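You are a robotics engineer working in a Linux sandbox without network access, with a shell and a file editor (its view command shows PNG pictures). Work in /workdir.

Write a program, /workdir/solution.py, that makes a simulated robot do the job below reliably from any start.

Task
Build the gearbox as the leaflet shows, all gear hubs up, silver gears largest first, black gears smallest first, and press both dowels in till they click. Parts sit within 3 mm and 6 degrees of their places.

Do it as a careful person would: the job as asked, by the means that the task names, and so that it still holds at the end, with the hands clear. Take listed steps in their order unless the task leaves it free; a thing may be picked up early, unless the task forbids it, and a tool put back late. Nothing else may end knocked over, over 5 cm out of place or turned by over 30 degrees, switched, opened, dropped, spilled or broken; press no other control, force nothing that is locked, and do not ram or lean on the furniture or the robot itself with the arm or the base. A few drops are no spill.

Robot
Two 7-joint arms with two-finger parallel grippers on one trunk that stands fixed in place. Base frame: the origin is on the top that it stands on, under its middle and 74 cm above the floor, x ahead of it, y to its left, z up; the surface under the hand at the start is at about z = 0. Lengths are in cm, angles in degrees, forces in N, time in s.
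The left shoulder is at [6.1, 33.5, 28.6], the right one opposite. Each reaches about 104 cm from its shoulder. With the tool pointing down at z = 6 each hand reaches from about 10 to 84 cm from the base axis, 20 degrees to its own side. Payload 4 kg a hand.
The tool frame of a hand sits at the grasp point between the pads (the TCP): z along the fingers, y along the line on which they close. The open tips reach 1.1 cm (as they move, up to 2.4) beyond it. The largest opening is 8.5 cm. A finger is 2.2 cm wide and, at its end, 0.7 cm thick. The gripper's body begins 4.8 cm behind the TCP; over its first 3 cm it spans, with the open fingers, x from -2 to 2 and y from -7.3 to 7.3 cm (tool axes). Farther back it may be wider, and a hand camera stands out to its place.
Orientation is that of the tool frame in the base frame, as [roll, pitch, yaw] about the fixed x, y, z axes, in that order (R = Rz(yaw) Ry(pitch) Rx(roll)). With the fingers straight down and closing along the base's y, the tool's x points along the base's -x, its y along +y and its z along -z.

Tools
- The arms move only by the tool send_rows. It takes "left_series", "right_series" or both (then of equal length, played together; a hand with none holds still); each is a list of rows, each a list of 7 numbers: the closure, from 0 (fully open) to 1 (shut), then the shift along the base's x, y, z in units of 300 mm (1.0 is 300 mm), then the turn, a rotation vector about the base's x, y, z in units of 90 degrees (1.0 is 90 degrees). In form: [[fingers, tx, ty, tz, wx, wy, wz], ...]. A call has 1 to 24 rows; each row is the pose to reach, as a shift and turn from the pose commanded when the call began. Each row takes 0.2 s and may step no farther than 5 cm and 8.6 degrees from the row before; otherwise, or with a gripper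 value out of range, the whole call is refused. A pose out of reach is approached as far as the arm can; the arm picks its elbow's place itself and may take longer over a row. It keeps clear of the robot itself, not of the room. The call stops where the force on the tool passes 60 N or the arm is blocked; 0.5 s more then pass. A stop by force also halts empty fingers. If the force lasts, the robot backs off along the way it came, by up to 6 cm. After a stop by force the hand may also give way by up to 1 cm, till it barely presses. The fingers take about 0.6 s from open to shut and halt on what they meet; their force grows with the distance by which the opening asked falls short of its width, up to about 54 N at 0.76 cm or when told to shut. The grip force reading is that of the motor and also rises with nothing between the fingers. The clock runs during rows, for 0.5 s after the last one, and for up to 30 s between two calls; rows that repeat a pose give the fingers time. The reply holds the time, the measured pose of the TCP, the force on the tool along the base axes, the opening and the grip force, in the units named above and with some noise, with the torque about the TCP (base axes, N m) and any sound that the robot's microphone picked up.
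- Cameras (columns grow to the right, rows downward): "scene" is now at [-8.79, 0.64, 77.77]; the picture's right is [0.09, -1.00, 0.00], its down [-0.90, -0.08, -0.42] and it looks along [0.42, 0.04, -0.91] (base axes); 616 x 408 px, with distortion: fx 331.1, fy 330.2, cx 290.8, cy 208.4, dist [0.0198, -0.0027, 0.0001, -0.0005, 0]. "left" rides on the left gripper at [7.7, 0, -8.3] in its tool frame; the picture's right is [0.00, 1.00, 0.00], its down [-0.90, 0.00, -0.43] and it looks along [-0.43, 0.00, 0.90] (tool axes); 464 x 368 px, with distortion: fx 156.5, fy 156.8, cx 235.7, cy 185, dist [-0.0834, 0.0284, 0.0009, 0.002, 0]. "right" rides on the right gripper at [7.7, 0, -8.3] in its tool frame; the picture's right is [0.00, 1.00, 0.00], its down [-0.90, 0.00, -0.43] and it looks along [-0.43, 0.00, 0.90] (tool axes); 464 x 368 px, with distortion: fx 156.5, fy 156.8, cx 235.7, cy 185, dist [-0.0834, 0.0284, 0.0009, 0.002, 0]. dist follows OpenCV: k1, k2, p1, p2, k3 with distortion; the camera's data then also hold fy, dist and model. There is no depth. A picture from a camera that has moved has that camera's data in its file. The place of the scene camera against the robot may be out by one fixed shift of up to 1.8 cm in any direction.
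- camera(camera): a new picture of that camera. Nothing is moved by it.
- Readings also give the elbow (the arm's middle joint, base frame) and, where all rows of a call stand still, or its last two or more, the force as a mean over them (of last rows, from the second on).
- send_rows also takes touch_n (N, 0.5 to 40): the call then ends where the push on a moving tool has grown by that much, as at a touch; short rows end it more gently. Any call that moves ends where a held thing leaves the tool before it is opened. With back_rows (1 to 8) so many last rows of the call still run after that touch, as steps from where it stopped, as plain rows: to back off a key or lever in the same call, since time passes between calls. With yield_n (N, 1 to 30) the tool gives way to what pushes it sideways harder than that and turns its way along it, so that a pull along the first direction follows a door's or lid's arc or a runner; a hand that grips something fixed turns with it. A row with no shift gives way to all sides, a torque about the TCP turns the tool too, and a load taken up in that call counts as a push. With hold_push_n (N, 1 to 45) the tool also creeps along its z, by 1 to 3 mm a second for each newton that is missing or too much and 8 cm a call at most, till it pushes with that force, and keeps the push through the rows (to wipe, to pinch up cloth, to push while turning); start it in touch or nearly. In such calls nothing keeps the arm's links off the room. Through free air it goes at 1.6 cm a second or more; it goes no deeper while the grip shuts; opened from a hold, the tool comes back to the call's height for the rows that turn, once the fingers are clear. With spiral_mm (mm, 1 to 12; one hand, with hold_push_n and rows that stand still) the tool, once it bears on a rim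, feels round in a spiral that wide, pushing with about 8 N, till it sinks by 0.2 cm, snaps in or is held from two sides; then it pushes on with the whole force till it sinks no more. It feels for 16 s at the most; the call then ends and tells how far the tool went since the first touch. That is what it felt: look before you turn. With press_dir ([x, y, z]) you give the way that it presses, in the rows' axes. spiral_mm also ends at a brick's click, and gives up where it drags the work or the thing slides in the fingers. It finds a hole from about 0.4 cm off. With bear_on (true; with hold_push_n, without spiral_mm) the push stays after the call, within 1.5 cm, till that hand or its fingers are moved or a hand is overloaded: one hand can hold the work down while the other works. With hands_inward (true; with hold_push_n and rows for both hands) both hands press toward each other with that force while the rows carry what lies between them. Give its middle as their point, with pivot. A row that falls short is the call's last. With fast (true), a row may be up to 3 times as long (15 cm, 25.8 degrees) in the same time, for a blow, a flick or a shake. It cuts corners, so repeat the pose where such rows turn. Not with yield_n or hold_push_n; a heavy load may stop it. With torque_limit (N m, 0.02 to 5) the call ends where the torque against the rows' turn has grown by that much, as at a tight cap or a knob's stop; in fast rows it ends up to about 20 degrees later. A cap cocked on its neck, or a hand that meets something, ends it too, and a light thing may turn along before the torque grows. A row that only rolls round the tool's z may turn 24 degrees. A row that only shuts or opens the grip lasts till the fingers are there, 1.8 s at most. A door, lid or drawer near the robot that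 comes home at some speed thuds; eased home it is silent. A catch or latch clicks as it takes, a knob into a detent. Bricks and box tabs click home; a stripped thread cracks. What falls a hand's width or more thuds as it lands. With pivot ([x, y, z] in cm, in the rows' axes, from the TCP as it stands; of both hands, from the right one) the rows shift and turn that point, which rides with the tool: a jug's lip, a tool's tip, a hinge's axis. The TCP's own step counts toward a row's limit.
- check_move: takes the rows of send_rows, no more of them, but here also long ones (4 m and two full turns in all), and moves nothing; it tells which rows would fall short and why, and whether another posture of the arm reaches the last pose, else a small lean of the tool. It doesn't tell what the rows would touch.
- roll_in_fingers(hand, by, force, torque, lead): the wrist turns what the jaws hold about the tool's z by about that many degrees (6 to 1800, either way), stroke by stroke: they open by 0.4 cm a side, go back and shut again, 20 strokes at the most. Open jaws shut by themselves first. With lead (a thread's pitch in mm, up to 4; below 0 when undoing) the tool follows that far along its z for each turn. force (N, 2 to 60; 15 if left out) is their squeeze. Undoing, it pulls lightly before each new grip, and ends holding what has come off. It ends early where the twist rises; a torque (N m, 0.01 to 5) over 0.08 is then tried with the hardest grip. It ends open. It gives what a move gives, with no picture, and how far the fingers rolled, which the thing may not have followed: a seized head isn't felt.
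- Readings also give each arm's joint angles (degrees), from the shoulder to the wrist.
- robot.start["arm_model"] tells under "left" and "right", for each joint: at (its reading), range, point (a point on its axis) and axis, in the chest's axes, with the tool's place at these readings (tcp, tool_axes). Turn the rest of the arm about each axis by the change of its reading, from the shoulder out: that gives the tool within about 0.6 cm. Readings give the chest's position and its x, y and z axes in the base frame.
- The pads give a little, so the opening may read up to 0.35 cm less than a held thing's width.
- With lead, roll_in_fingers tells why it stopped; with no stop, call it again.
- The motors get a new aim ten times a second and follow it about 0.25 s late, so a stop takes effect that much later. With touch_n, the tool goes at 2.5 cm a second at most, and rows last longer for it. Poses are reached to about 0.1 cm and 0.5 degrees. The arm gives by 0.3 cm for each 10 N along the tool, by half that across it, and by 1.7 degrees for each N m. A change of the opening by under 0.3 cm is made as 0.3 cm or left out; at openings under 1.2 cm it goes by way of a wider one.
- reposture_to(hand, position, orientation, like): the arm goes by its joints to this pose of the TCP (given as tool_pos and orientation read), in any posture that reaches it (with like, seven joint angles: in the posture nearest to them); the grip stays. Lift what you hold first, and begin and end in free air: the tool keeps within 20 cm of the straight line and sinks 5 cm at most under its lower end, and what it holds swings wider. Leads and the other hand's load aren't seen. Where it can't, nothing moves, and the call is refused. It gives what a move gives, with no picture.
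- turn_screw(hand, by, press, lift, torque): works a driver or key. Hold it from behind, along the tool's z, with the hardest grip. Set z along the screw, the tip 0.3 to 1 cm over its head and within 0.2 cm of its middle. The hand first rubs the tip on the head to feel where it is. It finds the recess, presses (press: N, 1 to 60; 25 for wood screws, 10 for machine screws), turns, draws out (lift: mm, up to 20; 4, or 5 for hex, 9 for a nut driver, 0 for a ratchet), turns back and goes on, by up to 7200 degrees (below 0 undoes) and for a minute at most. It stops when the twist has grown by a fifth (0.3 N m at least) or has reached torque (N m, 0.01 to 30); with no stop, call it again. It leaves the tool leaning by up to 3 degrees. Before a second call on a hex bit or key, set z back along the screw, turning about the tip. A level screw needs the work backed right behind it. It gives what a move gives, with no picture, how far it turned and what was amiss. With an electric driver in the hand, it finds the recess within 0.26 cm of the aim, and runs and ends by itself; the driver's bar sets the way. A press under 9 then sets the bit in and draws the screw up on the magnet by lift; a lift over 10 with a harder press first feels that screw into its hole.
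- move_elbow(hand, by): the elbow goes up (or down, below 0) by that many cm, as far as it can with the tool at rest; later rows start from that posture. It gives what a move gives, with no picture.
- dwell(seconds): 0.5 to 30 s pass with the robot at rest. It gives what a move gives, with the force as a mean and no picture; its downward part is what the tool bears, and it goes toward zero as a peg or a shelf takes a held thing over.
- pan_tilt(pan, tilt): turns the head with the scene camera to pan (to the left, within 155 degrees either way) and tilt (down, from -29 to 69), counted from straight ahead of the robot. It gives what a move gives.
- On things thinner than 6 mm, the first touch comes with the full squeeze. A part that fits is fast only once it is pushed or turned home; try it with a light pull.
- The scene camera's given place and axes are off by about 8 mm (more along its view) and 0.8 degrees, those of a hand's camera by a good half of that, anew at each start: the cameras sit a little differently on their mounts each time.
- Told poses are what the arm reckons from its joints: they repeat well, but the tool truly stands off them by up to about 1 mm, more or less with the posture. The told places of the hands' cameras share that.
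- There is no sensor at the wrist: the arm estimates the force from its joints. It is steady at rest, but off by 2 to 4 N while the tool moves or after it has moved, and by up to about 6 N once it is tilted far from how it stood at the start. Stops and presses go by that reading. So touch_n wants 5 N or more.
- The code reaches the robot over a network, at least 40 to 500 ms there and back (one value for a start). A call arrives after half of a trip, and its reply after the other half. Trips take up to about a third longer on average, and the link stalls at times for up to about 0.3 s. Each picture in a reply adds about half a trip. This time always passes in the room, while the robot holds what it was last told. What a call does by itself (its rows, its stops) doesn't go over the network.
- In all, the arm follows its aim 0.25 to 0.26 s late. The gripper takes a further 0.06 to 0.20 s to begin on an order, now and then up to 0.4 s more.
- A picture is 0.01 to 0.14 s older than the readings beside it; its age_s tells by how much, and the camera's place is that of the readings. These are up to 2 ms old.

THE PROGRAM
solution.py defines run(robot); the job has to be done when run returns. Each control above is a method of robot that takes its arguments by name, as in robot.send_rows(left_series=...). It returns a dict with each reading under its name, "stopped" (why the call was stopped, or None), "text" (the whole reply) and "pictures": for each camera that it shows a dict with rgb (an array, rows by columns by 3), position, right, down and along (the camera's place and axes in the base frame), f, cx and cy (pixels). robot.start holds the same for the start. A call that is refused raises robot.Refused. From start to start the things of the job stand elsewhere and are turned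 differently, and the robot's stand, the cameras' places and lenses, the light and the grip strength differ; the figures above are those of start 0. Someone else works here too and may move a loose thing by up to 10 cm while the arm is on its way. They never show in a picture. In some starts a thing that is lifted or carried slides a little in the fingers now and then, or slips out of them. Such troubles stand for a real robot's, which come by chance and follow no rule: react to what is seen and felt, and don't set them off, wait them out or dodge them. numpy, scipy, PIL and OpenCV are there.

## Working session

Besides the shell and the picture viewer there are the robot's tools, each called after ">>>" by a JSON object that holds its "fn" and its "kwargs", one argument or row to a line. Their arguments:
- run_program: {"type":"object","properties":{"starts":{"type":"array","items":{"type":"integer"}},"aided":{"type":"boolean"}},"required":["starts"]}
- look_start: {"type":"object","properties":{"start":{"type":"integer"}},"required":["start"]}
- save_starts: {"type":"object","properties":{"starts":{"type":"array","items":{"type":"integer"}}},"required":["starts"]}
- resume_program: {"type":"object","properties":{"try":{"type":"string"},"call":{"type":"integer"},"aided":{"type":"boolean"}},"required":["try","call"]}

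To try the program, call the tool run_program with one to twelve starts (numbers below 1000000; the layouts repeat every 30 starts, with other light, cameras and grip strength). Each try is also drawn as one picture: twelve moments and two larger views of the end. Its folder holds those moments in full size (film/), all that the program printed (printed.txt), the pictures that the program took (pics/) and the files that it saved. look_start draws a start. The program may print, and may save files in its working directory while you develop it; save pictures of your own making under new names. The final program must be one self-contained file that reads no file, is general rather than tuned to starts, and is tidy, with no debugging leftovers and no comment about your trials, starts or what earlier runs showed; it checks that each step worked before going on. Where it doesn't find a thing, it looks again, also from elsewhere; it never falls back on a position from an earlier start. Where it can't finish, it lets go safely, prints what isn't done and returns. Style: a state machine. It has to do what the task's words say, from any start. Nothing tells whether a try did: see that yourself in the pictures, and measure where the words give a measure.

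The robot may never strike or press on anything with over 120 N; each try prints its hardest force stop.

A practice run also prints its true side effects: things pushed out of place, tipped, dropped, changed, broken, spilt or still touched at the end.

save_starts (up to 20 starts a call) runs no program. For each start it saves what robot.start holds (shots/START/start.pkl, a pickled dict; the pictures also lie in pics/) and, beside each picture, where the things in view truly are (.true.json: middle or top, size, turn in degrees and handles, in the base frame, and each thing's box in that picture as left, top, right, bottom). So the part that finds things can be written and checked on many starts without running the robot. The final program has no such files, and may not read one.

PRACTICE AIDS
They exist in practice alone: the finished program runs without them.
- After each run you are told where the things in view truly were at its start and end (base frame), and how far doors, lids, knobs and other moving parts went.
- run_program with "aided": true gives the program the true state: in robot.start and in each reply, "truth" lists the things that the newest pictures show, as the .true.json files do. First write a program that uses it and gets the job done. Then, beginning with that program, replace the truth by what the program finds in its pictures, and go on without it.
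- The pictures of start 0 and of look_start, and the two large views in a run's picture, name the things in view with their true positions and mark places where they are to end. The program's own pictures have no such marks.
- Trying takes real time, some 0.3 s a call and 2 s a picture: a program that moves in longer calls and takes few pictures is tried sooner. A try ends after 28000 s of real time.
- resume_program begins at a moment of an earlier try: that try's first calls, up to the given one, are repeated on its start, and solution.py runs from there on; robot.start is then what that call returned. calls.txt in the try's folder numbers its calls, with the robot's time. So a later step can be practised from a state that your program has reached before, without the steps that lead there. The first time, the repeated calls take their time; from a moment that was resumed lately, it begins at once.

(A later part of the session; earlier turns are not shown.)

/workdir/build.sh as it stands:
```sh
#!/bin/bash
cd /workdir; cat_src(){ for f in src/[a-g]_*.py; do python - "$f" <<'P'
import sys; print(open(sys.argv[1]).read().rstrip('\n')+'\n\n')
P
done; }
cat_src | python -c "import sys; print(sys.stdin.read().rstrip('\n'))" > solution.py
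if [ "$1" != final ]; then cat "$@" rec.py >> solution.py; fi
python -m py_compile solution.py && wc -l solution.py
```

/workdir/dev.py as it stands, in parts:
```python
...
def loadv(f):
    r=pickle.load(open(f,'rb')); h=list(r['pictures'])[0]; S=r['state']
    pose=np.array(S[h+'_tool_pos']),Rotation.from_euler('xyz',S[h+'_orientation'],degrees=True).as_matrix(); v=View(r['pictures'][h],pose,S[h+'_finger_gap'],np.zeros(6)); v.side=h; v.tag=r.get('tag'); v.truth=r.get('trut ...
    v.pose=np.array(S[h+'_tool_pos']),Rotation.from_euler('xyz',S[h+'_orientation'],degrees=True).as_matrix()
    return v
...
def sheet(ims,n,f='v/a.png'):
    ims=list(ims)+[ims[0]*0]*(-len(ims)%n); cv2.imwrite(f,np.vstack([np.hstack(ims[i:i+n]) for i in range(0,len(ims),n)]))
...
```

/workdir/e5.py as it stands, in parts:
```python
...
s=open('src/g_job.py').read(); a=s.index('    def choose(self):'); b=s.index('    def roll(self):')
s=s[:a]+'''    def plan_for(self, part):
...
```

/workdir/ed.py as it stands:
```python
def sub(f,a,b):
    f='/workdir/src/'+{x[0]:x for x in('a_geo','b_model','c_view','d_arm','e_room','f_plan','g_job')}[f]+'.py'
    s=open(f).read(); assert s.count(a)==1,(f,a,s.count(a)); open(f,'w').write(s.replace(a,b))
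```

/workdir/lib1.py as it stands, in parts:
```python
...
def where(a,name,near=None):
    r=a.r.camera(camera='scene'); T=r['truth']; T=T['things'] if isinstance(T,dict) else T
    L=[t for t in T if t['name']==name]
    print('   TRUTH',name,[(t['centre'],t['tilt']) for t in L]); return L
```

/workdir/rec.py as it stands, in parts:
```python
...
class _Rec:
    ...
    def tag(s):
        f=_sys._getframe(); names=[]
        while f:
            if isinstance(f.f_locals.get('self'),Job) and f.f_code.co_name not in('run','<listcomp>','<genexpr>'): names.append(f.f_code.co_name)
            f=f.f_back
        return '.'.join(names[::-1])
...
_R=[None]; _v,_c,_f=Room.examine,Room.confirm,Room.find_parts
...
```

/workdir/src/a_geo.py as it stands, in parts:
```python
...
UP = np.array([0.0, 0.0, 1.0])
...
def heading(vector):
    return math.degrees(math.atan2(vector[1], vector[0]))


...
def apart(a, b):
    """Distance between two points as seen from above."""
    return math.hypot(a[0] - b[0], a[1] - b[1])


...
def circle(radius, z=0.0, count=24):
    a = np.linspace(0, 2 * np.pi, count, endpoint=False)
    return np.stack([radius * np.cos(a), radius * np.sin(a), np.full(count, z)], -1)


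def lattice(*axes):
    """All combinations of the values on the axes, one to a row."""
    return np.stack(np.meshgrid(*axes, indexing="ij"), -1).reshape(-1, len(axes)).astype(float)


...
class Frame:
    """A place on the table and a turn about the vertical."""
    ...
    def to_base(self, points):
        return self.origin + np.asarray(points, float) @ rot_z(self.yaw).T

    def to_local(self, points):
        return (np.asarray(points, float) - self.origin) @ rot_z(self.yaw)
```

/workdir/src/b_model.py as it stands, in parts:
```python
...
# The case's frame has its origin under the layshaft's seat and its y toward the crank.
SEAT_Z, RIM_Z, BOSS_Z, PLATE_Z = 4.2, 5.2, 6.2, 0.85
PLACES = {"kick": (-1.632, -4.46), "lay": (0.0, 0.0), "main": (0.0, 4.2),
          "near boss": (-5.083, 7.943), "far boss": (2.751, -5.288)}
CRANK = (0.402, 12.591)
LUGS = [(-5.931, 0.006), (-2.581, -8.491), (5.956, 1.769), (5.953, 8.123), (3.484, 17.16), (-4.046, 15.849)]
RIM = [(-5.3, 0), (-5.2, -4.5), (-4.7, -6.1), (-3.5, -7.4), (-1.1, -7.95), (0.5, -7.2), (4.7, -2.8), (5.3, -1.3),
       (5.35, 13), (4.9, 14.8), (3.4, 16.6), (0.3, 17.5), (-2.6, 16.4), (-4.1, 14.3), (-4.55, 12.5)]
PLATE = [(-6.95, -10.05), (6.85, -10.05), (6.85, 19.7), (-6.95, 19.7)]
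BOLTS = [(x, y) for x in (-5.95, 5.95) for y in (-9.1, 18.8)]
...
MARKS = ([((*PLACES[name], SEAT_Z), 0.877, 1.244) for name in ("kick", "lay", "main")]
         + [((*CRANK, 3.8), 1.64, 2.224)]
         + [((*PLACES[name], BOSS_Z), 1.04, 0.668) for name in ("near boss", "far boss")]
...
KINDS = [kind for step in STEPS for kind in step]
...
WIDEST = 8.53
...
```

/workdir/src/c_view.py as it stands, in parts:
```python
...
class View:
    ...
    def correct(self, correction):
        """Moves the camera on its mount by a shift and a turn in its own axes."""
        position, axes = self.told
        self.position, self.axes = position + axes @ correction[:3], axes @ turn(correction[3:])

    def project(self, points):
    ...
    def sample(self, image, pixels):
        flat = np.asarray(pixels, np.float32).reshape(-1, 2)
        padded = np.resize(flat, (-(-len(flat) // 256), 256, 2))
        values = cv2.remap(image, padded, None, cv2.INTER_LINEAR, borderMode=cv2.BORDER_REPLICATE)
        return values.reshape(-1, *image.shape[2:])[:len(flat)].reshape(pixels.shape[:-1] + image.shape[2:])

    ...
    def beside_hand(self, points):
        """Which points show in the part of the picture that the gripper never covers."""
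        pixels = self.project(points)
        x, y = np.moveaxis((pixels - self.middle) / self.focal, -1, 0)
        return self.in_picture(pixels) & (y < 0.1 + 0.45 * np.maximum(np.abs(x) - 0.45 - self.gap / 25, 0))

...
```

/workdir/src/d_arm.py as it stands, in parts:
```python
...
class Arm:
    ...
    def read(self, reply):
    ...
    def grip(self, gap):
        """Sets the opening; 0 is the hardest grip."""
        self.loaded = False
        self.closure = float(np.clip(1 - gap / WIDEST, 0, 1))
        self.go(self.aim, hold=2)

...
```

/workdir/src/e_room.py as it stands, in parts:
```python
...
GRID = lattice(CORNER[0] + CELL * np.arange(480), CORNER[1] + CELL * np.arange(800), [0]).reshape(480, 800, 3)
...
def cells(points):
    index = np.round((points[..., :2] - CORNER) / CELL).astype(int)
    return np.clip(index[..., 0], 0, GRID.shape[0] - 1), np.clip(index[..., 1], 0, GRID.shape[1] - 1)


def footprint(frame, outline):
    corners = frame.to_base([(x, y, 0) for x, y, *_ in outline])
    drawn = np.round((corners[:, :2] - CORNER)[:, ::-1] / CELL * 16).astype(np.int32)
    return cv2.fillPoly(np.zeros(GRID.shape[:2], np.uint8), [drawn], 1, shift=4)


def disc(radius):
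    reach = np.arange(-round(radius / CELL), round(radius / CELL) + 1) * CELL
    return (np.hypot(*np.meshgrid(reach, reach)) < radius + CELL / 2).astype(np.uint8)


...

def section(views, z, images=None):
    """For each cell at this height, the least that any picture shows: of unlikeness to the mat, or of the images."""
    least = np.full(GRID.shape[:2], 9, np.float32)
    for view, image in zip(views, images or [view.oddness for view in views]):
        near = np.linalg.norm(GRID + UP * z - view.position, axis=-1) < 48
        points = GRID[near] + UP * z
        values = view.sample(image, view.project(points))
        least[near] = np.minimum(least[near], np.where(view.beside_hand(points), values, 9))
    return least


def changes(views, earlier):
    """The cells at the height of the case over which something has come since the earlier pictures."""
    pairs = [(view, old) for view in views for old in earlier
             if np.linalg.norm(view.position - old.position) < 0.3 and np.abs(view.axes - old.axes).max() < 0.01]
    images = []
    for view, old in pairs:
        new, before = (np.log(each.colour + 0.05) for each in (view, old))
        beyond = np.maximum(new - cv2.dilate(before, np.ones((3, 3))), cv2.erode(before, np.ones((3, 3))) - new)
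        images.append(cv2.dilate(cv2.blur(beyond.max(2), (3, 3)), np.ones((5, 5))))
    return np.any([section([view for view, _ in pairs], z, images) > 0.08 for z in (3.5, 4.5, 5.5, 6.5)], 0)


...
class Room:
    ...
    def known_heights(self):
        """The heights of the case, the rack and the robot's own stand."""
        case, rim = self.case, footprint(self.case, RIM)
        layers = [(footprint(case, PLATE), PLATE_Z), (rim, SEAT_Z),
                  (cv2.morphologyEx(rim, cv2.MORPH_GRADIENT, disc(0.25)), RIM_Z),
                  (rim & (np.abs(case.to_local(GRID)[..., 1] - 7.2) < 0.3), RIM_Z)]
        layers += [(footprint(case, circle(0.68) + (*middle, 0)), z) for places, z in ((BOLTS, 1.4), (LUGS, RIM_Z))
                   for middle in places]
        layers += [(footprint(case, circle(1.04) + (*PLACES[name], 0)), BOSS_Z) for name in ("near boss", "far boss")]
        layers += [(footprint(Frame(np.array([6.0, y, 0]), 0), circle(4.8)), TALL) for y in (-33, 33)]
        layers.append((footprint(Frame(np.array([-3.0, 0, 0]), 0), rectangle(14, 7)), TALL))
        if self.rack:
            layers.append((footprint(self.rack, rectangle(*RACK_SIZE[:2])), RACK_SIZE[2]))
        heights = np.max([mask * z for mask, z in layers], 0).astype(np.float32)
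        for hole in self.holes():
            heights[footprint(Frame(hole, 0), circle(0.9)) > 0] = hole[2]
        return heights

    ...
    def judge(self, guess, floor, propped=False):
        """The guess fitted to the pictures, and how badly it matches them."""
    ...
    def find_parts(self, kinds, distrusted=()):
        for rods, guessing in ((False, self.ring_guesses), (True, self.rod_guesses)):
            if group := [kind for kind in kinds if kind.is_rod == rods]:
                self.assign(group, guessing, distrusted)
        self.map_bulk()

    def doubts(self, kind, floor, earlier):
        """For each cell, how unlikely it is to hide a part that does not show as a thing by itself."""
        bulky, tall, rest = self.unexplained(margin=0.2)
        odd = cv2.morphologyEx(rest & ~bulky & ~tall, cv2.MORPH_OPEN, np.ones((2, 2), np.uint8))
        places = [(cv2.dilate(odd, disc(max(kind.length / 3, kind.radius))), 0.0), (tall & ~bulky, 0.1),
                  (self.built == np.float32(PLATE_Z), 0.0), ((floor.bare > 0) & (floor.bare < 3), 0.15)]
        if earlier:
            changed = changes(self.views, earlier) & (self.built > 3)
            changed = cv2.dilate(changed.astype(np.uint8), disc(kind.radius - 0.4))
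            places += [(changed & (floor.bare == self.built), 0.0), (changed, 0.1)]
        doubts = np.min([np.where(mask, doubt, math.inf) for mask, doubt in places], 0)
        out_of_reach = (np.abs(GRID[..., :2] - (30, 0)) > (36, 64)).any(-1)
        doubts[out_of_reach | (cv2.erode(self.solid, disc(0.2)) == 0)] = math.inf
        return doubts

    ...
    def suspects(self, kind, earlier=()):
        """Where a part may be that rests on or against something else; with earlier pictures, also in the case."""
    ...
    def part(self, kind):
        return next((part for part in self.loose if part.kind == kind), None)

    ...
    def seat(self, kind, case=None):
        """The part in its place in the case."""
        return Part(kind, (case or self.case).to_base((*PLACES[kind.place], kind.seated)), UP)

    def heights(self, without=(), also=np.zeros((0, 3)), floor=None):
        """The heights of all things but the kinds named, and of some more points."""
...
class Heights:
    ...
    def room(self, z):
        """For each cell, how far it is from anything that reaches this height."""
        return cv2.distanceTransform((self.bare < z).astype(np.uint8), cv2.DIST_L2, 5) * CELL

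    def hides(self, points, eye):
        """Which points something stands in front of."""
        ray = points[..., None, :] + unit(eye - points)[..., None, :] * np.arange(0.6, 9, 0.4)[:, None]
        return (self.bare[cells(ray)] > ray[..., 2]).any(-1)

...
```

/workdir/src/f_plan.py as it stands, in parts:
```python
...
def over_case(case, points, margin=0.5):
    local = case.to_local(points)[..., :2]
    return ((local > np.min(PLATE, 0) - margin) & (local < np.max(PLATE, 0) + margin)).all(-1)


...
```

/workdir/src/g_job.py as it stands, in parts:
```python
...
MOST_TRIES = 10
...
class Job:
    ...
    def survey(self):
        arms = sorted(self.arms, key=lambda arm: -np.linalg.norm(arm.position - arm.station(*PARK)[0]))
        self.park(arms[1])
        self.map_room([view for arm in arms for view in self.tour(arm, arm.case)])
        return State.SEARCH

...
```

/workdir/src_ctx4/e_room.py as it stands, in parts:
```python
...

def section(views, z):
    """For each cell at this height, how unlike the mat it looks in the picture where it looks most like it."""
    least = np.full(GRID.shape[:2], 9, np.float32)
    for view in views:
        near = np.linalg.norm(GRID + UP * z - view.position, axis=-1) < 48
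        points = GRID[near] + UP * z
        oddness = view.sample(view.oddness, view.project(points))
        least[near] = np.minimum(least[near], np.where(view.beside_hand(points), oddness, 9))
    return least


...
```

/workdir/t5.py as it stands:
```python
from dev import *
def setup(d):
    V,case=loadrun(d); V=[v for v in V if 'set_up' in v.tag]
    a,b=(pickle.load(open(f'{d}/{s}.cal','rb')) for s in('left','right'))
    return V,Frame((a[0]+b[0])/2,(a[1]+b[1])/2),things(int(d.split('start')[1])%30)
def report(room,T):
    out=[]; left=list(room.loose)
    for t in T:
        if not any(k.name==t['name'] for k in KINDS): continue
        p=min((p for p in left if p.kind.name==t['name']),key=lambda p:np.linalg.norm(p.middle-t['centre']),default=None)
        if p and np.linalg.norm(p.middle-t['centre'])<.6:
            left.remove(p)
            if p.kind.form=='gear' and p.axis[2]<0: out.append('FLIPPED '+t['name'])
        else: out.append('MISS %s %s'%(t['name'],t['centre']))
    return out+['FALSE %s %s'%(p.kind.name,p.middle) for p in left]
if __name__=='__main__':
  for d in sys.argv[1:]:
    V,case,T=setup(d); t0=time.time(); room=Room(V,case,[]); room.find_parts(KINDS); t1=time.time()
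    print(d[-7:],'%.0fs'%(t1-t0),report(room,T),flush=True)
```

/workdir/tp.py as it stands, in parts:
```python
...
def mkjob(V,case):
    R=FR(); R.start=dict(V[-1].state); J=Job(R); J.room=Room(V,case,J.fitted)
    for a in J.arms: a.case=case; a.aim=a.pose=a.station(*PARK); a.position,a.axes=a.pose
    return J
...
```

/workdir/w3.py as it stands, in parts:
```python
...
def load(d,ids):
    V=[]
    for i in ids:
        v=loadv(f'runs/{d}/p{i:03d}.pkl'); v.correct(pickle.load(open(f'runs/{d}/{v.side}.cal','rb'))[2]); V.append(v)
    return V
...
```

```bash
cd /workdir && cp -r src src_ctx9 && python - <<'E'
from ed import sub
sub('b' if 'SEAT_Z, RIM_Z' in open('src/b_model.py').read() else 'a','SEAT_Z, RIM_Z, BOSS_Z, PLATE_Z = 4.2, 5.2, 6.2, 0.85','PLATE_Z, FLOOR_Z, CRANK_Z, SEAT_Z, RIM_Z, BOSS_Z = 0.85, 2.2, 3.8, 4.2, 5.2, 6.2')
sub('b','[((*CRANK, 3.8), 1.64, 2.224)]','[((*CRANK, CRANK_Z), 1.64, 2.224)]')
sub('e','''        layers = [(footprint(case, PLATE), PLATE_Z), (rim, SEAT_Z),
                  (cv2.morphologyEx(rim, cv2.MORPH_GRADIENT, disc(0.25)), RIM_Z),
                  (rim & (np.abs(case.to_local(GRID)[..., 1] - 7.2) < 0.3), RIM_Z)]
        layers += [(footprint(case, circle(0.68) + (*middle, 0)), z) for places, z in ((BOLTS, 1.4), (LUGS, RIM_Z))
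                   for middle in places]
        layers += [(footprint(case, circle(1.04) + (*PLACES[name], 0)), BOSS_Z) for name in ("near boss", "far boss")]
''','''        seats, bosses = list(PLACES.values())[:3], list(PLACES.values())[3:]
        crank, bore = (footprint(case, circle(radius) + (*CRANK, 0)) for radius in (2.85, 1.1))
        layers = [(footprint(case, PLATE), PLATE_Z), (rim, FLOOR_Z), (crank - bore, CRANK_Z),
                  (cv2.morphologyEx(rim, cv2.MORPH_GRADIENT, disc(0.25)), RIM_Z),
                  (rim & (np.abs(case.to_local(GRID)[..., 1] - 7.2) < 0.3), RIM_Z)]
        rounds = (BOLTS, 0.68, 1.4), (LUGS, 0.68, RIM_Z), (seats, 1.75, SEAT_Z), (bosses, 1.04, BOSS_Z)
        layers += [(footprint(case, circle(radius) + (*middle, 0)), z) for places, radius, z in rounds
                   for middle in places]
''')
E
grep -n "PIC\|drop\|NOTE" runs/047_start198/moves.txt | sed -n '85,140p' | cut -c1-170; cat runs/047_start198/printed.txt; cat runs/039_start187/printed.txt
```

```text
310:297 PIC 72 insert.has_slid
318:305 PIC 73 pick
319:305 NOTE confirm large silver gear [45.27 43.16  0.8 ] -> (array([-0.05,  0.05,  0.  ]), array([0., 0., 1.]))
330:316 PIC 74 insert.has_slid
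338:324 PIC 75 pick
339:324 NOTE confirm medium black gear [35.35 44.64  0.8 ] -> (array([-0.11,  0.04,  0.  ]), array([0., 0., 1.]))
350:335 PIC 76 insert.has_slid
362:347 PIC 77 pick
363:347 NOTE confirm medium silver gear [41.87 12.23  0.8 ] -> (array([-0.02,  0.  ,  0.  ]), array([0., 0., 1.]))
373:357 PIC 78 insert.has_slid
380:364 PIC 79 pick
381:364 NOTE confirm large black gear [44.04 30.67  0.8 ] -> (array([ 0.03, -0.02,  0.  ]), array([0., 0., 1.]))
391:374 PIC 80 insert.has_slid
402:385 PIC 81 pick
403:385 NOTE confirm small silver gear [18.27 22.11  0.8 ] -> (array([-0.13,  0.  ,  0.  ]), array([0., 0., 1.]))
415:397 PIC 82 insert.has_slid
424:406 PIC 83 pick
425:406 NOTE confirm sealed bearing [16.51 14.53  0.5 ] -> (array([-0.07, -0.02,  0.  ]), array([0., 0., 1.]))
430:411 PIC 84 insert.has_slid
467:448 PIC 85 pick
468:448 NOTE confirm sealed bearing [ 38.97 -49.23   0.5 ] -> (array([-0.05, -0.07,  0.  ]), array([0., 0., 1.]))
474:454 PIC 86 insert.has_slid
505:485 PIC 87 pick
506:485 NOTE confirm hollow dowel [ 13.55 -13.69   0.6 ] -> (array([ 0.07, -0.18,  0.  ]), array([-0.57, -0.82,  0.  ]))
512:491 PIC 88 hand_over.has_slid
531:510 PIC 89 pick
532:510 NOTE confirm hollow dowel [ 46.04 -41.99   1.2 ] -> (array([-0.07,  0.02,  0.  ]), array([0., 0., 1.]))
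538:516 PIC 90 insert.has_slid
545:523 PIC 91 survey.tour.look_from
547:525 PIC 92 survey.tour.look_from
549:527 PIC 93 survey.tour.look_from
551:529 PIC 94 survey.tour.look_from
553:531 PIC 95 survey.tour.look_from
555:533 PIC 96 survey.tour.look_from
557:535 PIC 97 survey.tour.look_from
559:537 PIC 98 survey.tour.look_from
561:539 PIC 99 survey.tour.look_from
567:545 PIC 100 survey.tour.look_from
569:547 PIC 101 survey.tour.look_from
571:549 PIC 102 survey.tour.look_from
573:551 PIC 103 survey.tour.look_from
575:553 PIC 104 survey.tour.look_from
577:555 PIC 105 survey.tour.look_from
579:557 PIC 106 survey.tour.look_from
581:559 PIC 107 survey.tour.look_from
583:561 PIC 108 survey.tour.look_from
585:562 NOTE found [('hollow dowel', [49.7, -25.2, 0.6])]
590:567 PIC 109 search.look_around
592:569 PIC 110 search.look_around
595:572 PIC 111 search.look_around
596:572 NOTE verify hollow dowel [ 49.74 -25.18   0.6 ] [ 0.94 -0.34  0.  ] -> (array([ 49.72, -25.11,   0.6 ]), array([ 0.94, -0.33,  0.  ])) [-0.32 -0.35]
602:578 PIC 112 search.seek.look_around
604:580 PIC 113 search.seek.look_around
606:582 PIC 114 search.seek.look_around
607:582 NOTE verify hollow dowel [28.37 10.63  4.74] [0.77 0.63 0.  ] -> (array([28.4 , 10.63,  4.8 ]), array([0.78, 0.62, 0.  ])) [-0.33 -0.3 ]
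611:586 PIC 115 search.seek.look_around
INSERT largest silver gear: it slipped out of the fingers
INSERT hollow dowel: it slipped out of the fingers
PICK hollow dowel: the fingers closed to 0.00 cm, not to 1.20
CHOOSE hollow dowel: it is not in sight
CHOOSE hollow dowel: it is not in sight
CHOOSE hollow dowel: it is not in sight
CHOOSE hollow dowel: it is not in sight
Not fitted: hollow dowel (far boss)
time 2073.0 calls 896 pics 215 cpu 531
  drop silver layshaft [ 47.3 -28.1  15.4]
INSERT silver layshaft: it slipped out of the fingers
  drop kick pinion [44.7 -9.4  5.1]
INSERT kick pinion: it slipped out of the fingers
PRESS kick pinion: it is not on its seat
PICK kick pinion: the fingers closed to 0.00 cm, not to 3.70
PICK kick pinion: the fingers closed to 0.00 cm, not to 3.70
  drop largest silver gear [24.1 29.7  8.5]
INSERT largest silver gear: it slipped out of the fingers
CHOOSE kick pinion: no finger room at it
CHOOSE kick pinion: no finger room at it
CHOOSE kick pinion: no finger room at it
Not fitted: kick pinion (kick), kick ratchet (kick), small black gear (main), large silver gear (lay), medium black gear (main), medium silver gear (lay), large black gear (main), small silver gear (lay), sealed bearing (main), sealed bearing (lay), hollow dowel (near boss), hollow dowel (far boss)
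time 1823.5 calls 685 pics 218 cpu 877
```

```bash
cd /workdir && cat > ic.py <<'E'
"""Offline search for a part that fell into the case: DIR and the first picture of the survey."""
from tp import *
def kindof(n,p): return next(k for k in KINDS if (k.name,k.place)==(n,p))
def surveys(d):
    out=[];last=None
    for l in open(f'runs/{d}/moves.txt'):
        w=l.split()
        if len(w)>3 and w[1]=='PIC':
            if w[3].startswith('survey'):
                if last!='s' or len(out[-1])==18: out.append([])
                out[-1].append(int(w[2])); last='s'
            else: last=None
    return out
def lv(d,i):
    v=loadv(f'runs/{d}/p{i:03d}.pkl'); v.correct(pickle.load(open(f'runs/{d}/{v.side}.cal','rb'))[2]); v.ex=pickle.load(open(v.file,'rb')).get('ex'); return v
def scene(d,ids):
    a,b=(pickle.load(open(f'runs/{d}/{s}.cal','rb')) for s in('left','right')); case=Frame((a[0]+b[0])/2,(a[1]+b[1])/2)
    F=[v for v in (lv(d,i) for i in range(1,33)) if 'set_up' in v.tag]; V=[lv(d,i) for i in ids]; ex=V[0].ex
    J=mkjob(V,case); J.first_views=F; J.fitted+=[kindof(*k) for k in ex['fitted']]; J.kind=kindof(*ex['kind']); J.room.find_parts([k for k in KINDS if k not in J.fitted])
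    T=[t for v in V for t in v.truth if t['name']==J.kind.name and over_case(case,np.array(t['centre'],float),-.3) and min(apart(t['centre'],J.room.seat(k).foot)+abs(t['centre'][2]-J.room.seat(k).middle[2]) for k in KINDS if k.name==t['name'])>.3]
    return J,(T[0] if T else None)
def desc(J,p): return '%s tilt %.0f hd %.0f'%(J.room.case.to_local(p.middle),np.degrees(np.arccos(p.axis[2])),heading(p.axis))
if __name__=='__main__':
  for a in sys.argv[1:]:
    d,n=a.split(':'); ids=surveys(d)[int(n)]; t0=time.time(); J,t=scene(d,ids)
    print(a,ids[0],J.kind.name,t and (J.room.case.to_local(t['centre']),t.get('tilt'),t['yaw']),'survey:',J.room.part(J.kind) and desc(J,J.room.part(J.kind)))
    if J.room.part(J.kind) is None or 1:
        J.room.loose=[p for p in J.room.loose if p.kind!=J.kind]
        for p in J.room.suspects(J.kind,J.first_views):
            print('    ',desc(J,p),'cost %.2f'%J.room.judge(p,J.room.heights(floor=J.room.built),True)[1],'off %.2f'%(np.linalg.norm(p.middle-t['centre']) if t else 9),'%.0fs'%(time.time()-t0),flush=True)
E
python -c "
from ic import *
for d in ('047_start198','039_start187'): print([s[0] for s in surveys(d)])"; python ic.py 047_start198:1 039_start187:1
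```

```text
[45, 91, 135, 156, 174, 195]
[37, 65, 88, 110, 132, 154, 177, 198]
047_start198:1 91 hollow dowel (array([ 0.51, 12.27,  3.5 ]), 144, -14.0) survey: [ 21.26 -22.4    0.6 ] tilt 90 hd -20
     [ 21.26 -22.4    0.54] tilt 90 hd 160 cost -0.35 off 40.51 61s
     [ 2.69 -4.2   7.33] tilt 88 hd -3 cost -0.30 off 17.05 63s
     [-0.72 11.82  4.56] tilt 77 hd 133 cost -0.24 off 1.68 65s
     [ 2.69 -4.2   7.33] tilt 88 hd -3 cost -0.30 off 17.05 116s
     [3.84 6.6  4.89] tilt 91 hd -1 cost -0.26 off 6.72 118s
     [ 0.15 12.23  4.72] tilt 47 hd -66 cost -0.33 off 1.27 120s
039_start187:1 65 kick pinion None survey: [11.14  3.76  0.8 ] tilt 0 hd 0
     [11.14  3.76  0.8 ] tilt 0 hd 0 cost -0.59 off 9.00 56s
     [11.15  3.75  0.58] tilt 179 hd -44 cost -0.57 off 9.00 156s
     [-1.63 -5.34  6.27] tilt 100 hd -5 cost 0.28 off 9.00 159s
```

```bash
cd /workdir && python - <<'E'
from ed import sub
sub('e','''def changes(views, earlier):
    """The cells at the height of the case over which something has come since the earlier pictures."""
    pairs = [(view, old) for view in views for old in earlier
             if np.linalg.norm(view.position - old.position) < 0.3 and np.abs(view.axes - old.axes).max() < 0.01]
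    images = []
    for view, old in pairs:
        new, before = (np.log(each.colour + 0.05) for each in (view, old))
        beyond = np.maximum(new - cv2.dilate(before, np.ones((3, 3))), cv2.erode(before, np.ones((3, 3))) - new)
        images.append(cv2.dilate(cv2.blur(beyond.max(2), (3, 3)), np.ones((5, 5))))
    return np.any([section([view for view, _ in pairs], z, images) > 0.08 for z in (3.5, 4.5, 5.5, 6.5)], 0)
''','''def changes(views, earlier, points, floor):
    """At which points every picture that shows them differs from an earlier one from the same place."""
    agreed, seen = np.ones(points.shape[:-1], bool), np.zeros(points.shape[:-1], bool)
    for view, old in ((view, old) for view in views for old in earlier):
        if np.linalg.norm(view.position - old.position) < 0.3 and np.abs(view.axes - old.axes).max() < 0.01:
            new, before = (np.log(each.colour + 0.05) for each in (view, old))
            beyond = np.maximum(new - cv2.dilate(before, np.ones((3, 3))), cv2.erode(before, np.ones((3, 3))) - new)
            change = view.sample(cv2.dilate(cv2.blur(beyond.max(2), (3, 3)), np.ones((5, 5))), view.project(points))
            showing = view.beside_hand(points) & ~floor.hides(points, view.position)
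            showing &= np.linalg.norm(points - view.position, axis=-1) < 48
            agreed, seen = agreed & (~showing | (change > 0.08)), seen | showing
    return agreed & seen
''')
sub('e','''def section(views, z, images=None):
    """For each cell at this height, the least that any picture shows: of unlikeness to the mat, or of the images."""
    least = np.full(GRID.shape[:2], 9, np.float32)
    for view, image in zip(views, images or [view.oddness for view in views]):
        near = np.linalg.norm(GRID + UP * z - view.position, axis=-1) < 48
        points = GRID[near] + UP * z
        values = view.sample(image, view.project(points))
''','''def section(views, z):
    """For each cell at this height, the least unlikeness to the mat that any picture shows."""
    least = np.full(GRID.shape[:2], 9, np.float32)
    for view in views:
        near = np.linalg.norm(GRID + UP * z - view.position, axis=-1) < 48
        points = GRID[near] + UP * z
        values = view.sample(view.oddness, view.project(points))
''')
sub('e','''        places = [(cv2.dilate(odd, disc(max(kind.length / 3, kind.radius))), 0.0), (tall & ~bulky, 0.1),
                  (self.built == np.float32(PLATE_Z), 0.0), ((floor.bare > 0) & (floor.bare < 3), 0.15)]
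        if earlier:
            changed = changes(self.views, earlier) & (self.built > 3)
            changed = cv2.dilate(changed.astype(np.uint8), disc(kind.radius - 0.4))
            places += [(changed & (floor.bare == self.built), 0.0), (changed, 0.1)]
''','''        inside = cv2.dilate(footprint(self.case, RIM), disc(0.6)) > 0
        places = [(cv2.dilate(odd, disc(max(kind.length / 3, kind.radius))), 0.0), (tall & ~bulky, 0.1),
                  (self.built == np.float32(PLATE_Z), 0.0), ((floor.bare > 0) & (floor.bare < 3) & ~inside, 0.15)]
        if earlier:
            changed, over = np.zeros_like(odd), GRID[inside] + np.outer(floor.bare[inside], UP)
            changed[inside] = np.any([changes(self.views, earlier, over + UP * z, floor) for z in (0.8, 1.6, 2.4)], 0)
            changed = cv2.dilate(changed, disc(kind.radius - 0.4))
            places += [(changed & (floor.bare == self.built), 0.0), (changed, 0.1)]
''')
E
cat > ic2.py <<'E'
from ic import *
ims=[]
for a in sys.argv[1:]:
    d,n=a.split(':'); ids=surveys(d)[int(n)]; J,t=scene(d,ids); r=J.room; floor=r.heights(floor=r.built); D=r.doubts(J.kind,floor,J.first_views); s=20
    G=lattice(np.arange(8,-8,-1/s),np.arange(20,-10,-1/s),[t['centre'][2] if t else 3.5]).reshape(16*s,-1,3); P=r.case.to_base(G)
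    v=min(r.views,key=lambda v:apart(v.position,t['centre'] if t else r.case.origin)+99*(not v.beside_hand(r.case.origin)))
    im=gam(v.sample(v.colour,v.project(P)),.8); d_=D[cells(P)]; m=np.where(d_==0,255,np.where(d_<1,128,0)).astype(np.uint8); m=cv2.cvtColor(m,cv2.COLOR_GRAY2BGR)
    if t:
        c=r.case.to_local(t['centre'])
        for i in (im,m): cv2.circle(i,(int((20-c[1])*s),int((8-c[0])*s)),3,(0,0,255),-1)
    ims+=[im,m]
sheet(ims,2)
E
python ic2.py 047_start198:1 039_start187:2 039_start187:4
```

```text
(no output)
```

View /workdir/v/a.png

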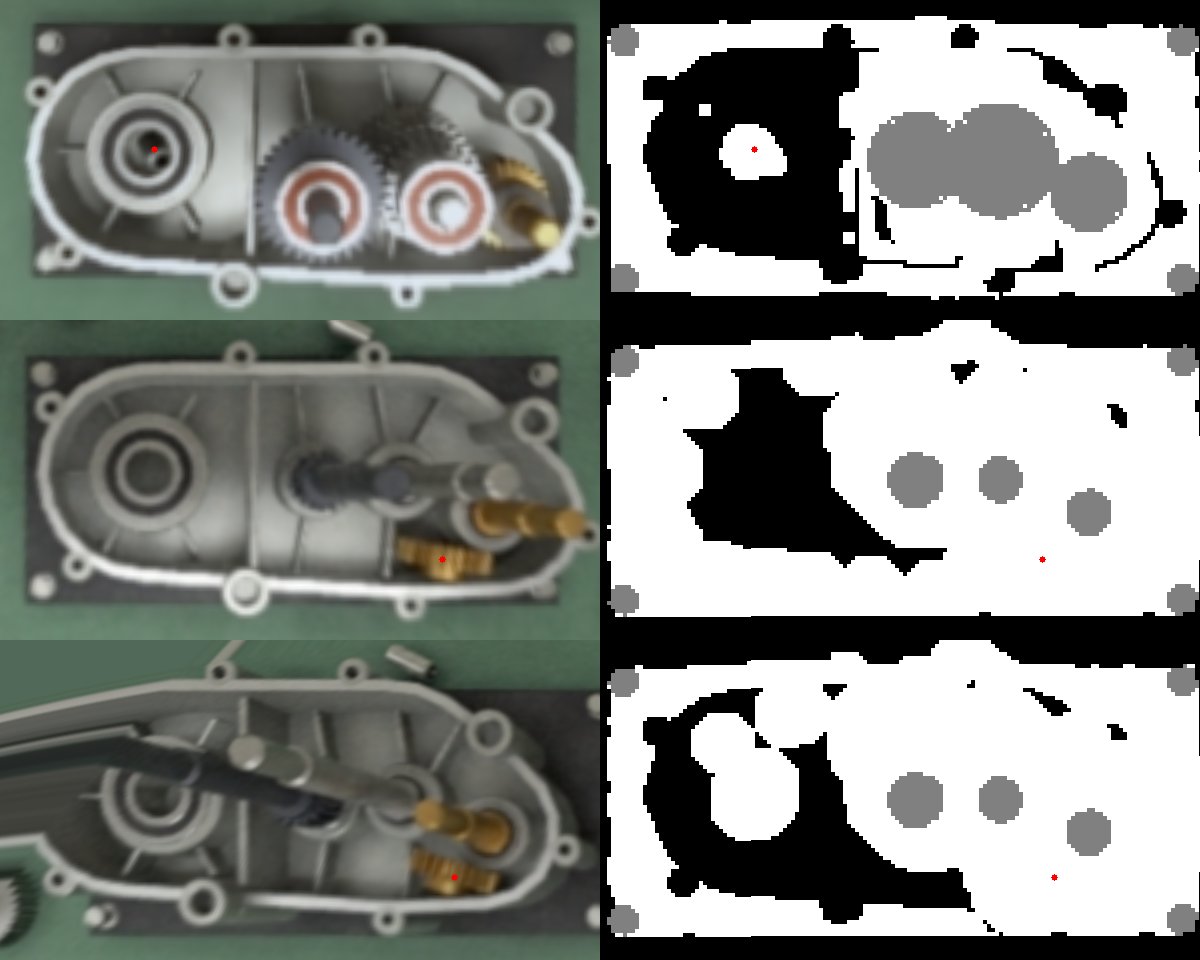

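```bash
cd /workdir && cat > chaos2.py <<'E'


# ---- practice harness: lets go of parts over the open case
class _Chaos:
    def __init__(s,r):
        s.r=r; s.start=r.start; s.Refused=r.Refused; s.done=Counter()
        s.rng=np.random.default_rng(int(abs(r.start['left_tool_pos'][0])*1000+r.start['pictures']['scene']['f']*100)); s.first=s.rng.integers(FIRST[0],FIRST[1])
    def __getattr__(s,name):
        f=getattr(s.r,name)
        if name!='send_rows': return f
        def call(**kw):
            J=_R[0].job; key=next(k for k in kw if k.endswith('series')); arm=J.arms[key[0]=='r']; rows=np.array(kw[key])
            if arm.loaded and len(kw)==1 and not s.done[J.kind] and _R[0].tag().endswith('insert.travel') and KINDS.index(J.kind)>=s.first:
                P=J.grip.part.middle+rows[:,1:4]*30; goal=J.room.seat(J.kind).foot; d=np.linalg.norm((P-goal)[:,:2],axis=1)
                if d[-1]<.6 and d[0]>7:
                    s.done[J.kind]+=1; want=s.rng.uniform(.3,5.5); k=int(np.argmax(d<want)); u=(d[k-1]-want)/(d[k-1]-d[k]); op=max(0,1-(arm.gap+1.5)/WIDEST)
                    if s.rng.random()<PDROP and k<20:
                        last=rows[k-1]+u*(rows[k]-rows[k-1]); new=rows[:k].tolist()+[[op,*last[1:].tolist()]]*4
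                        f(**{key:new}); r=f(**{key:[[1,0,0,0,0,0,0]]*3})
                        r['stopped']='the held thing left the tool'; r['text']+='\nFORCED: the held thing left the tool'
                        print('  drop',J.kind.name,arm.case.to_local(P[k-1]+u*(P[k]-P[k-1])).round(1)); return r
            return f(**kw)
        return call
WRAP=_Chaos; PDROP=0.8; FIRST=(0,14); MOST_TRIES=5
E
./build.sh chaos2.py
```

```text
2090 solution.py
```

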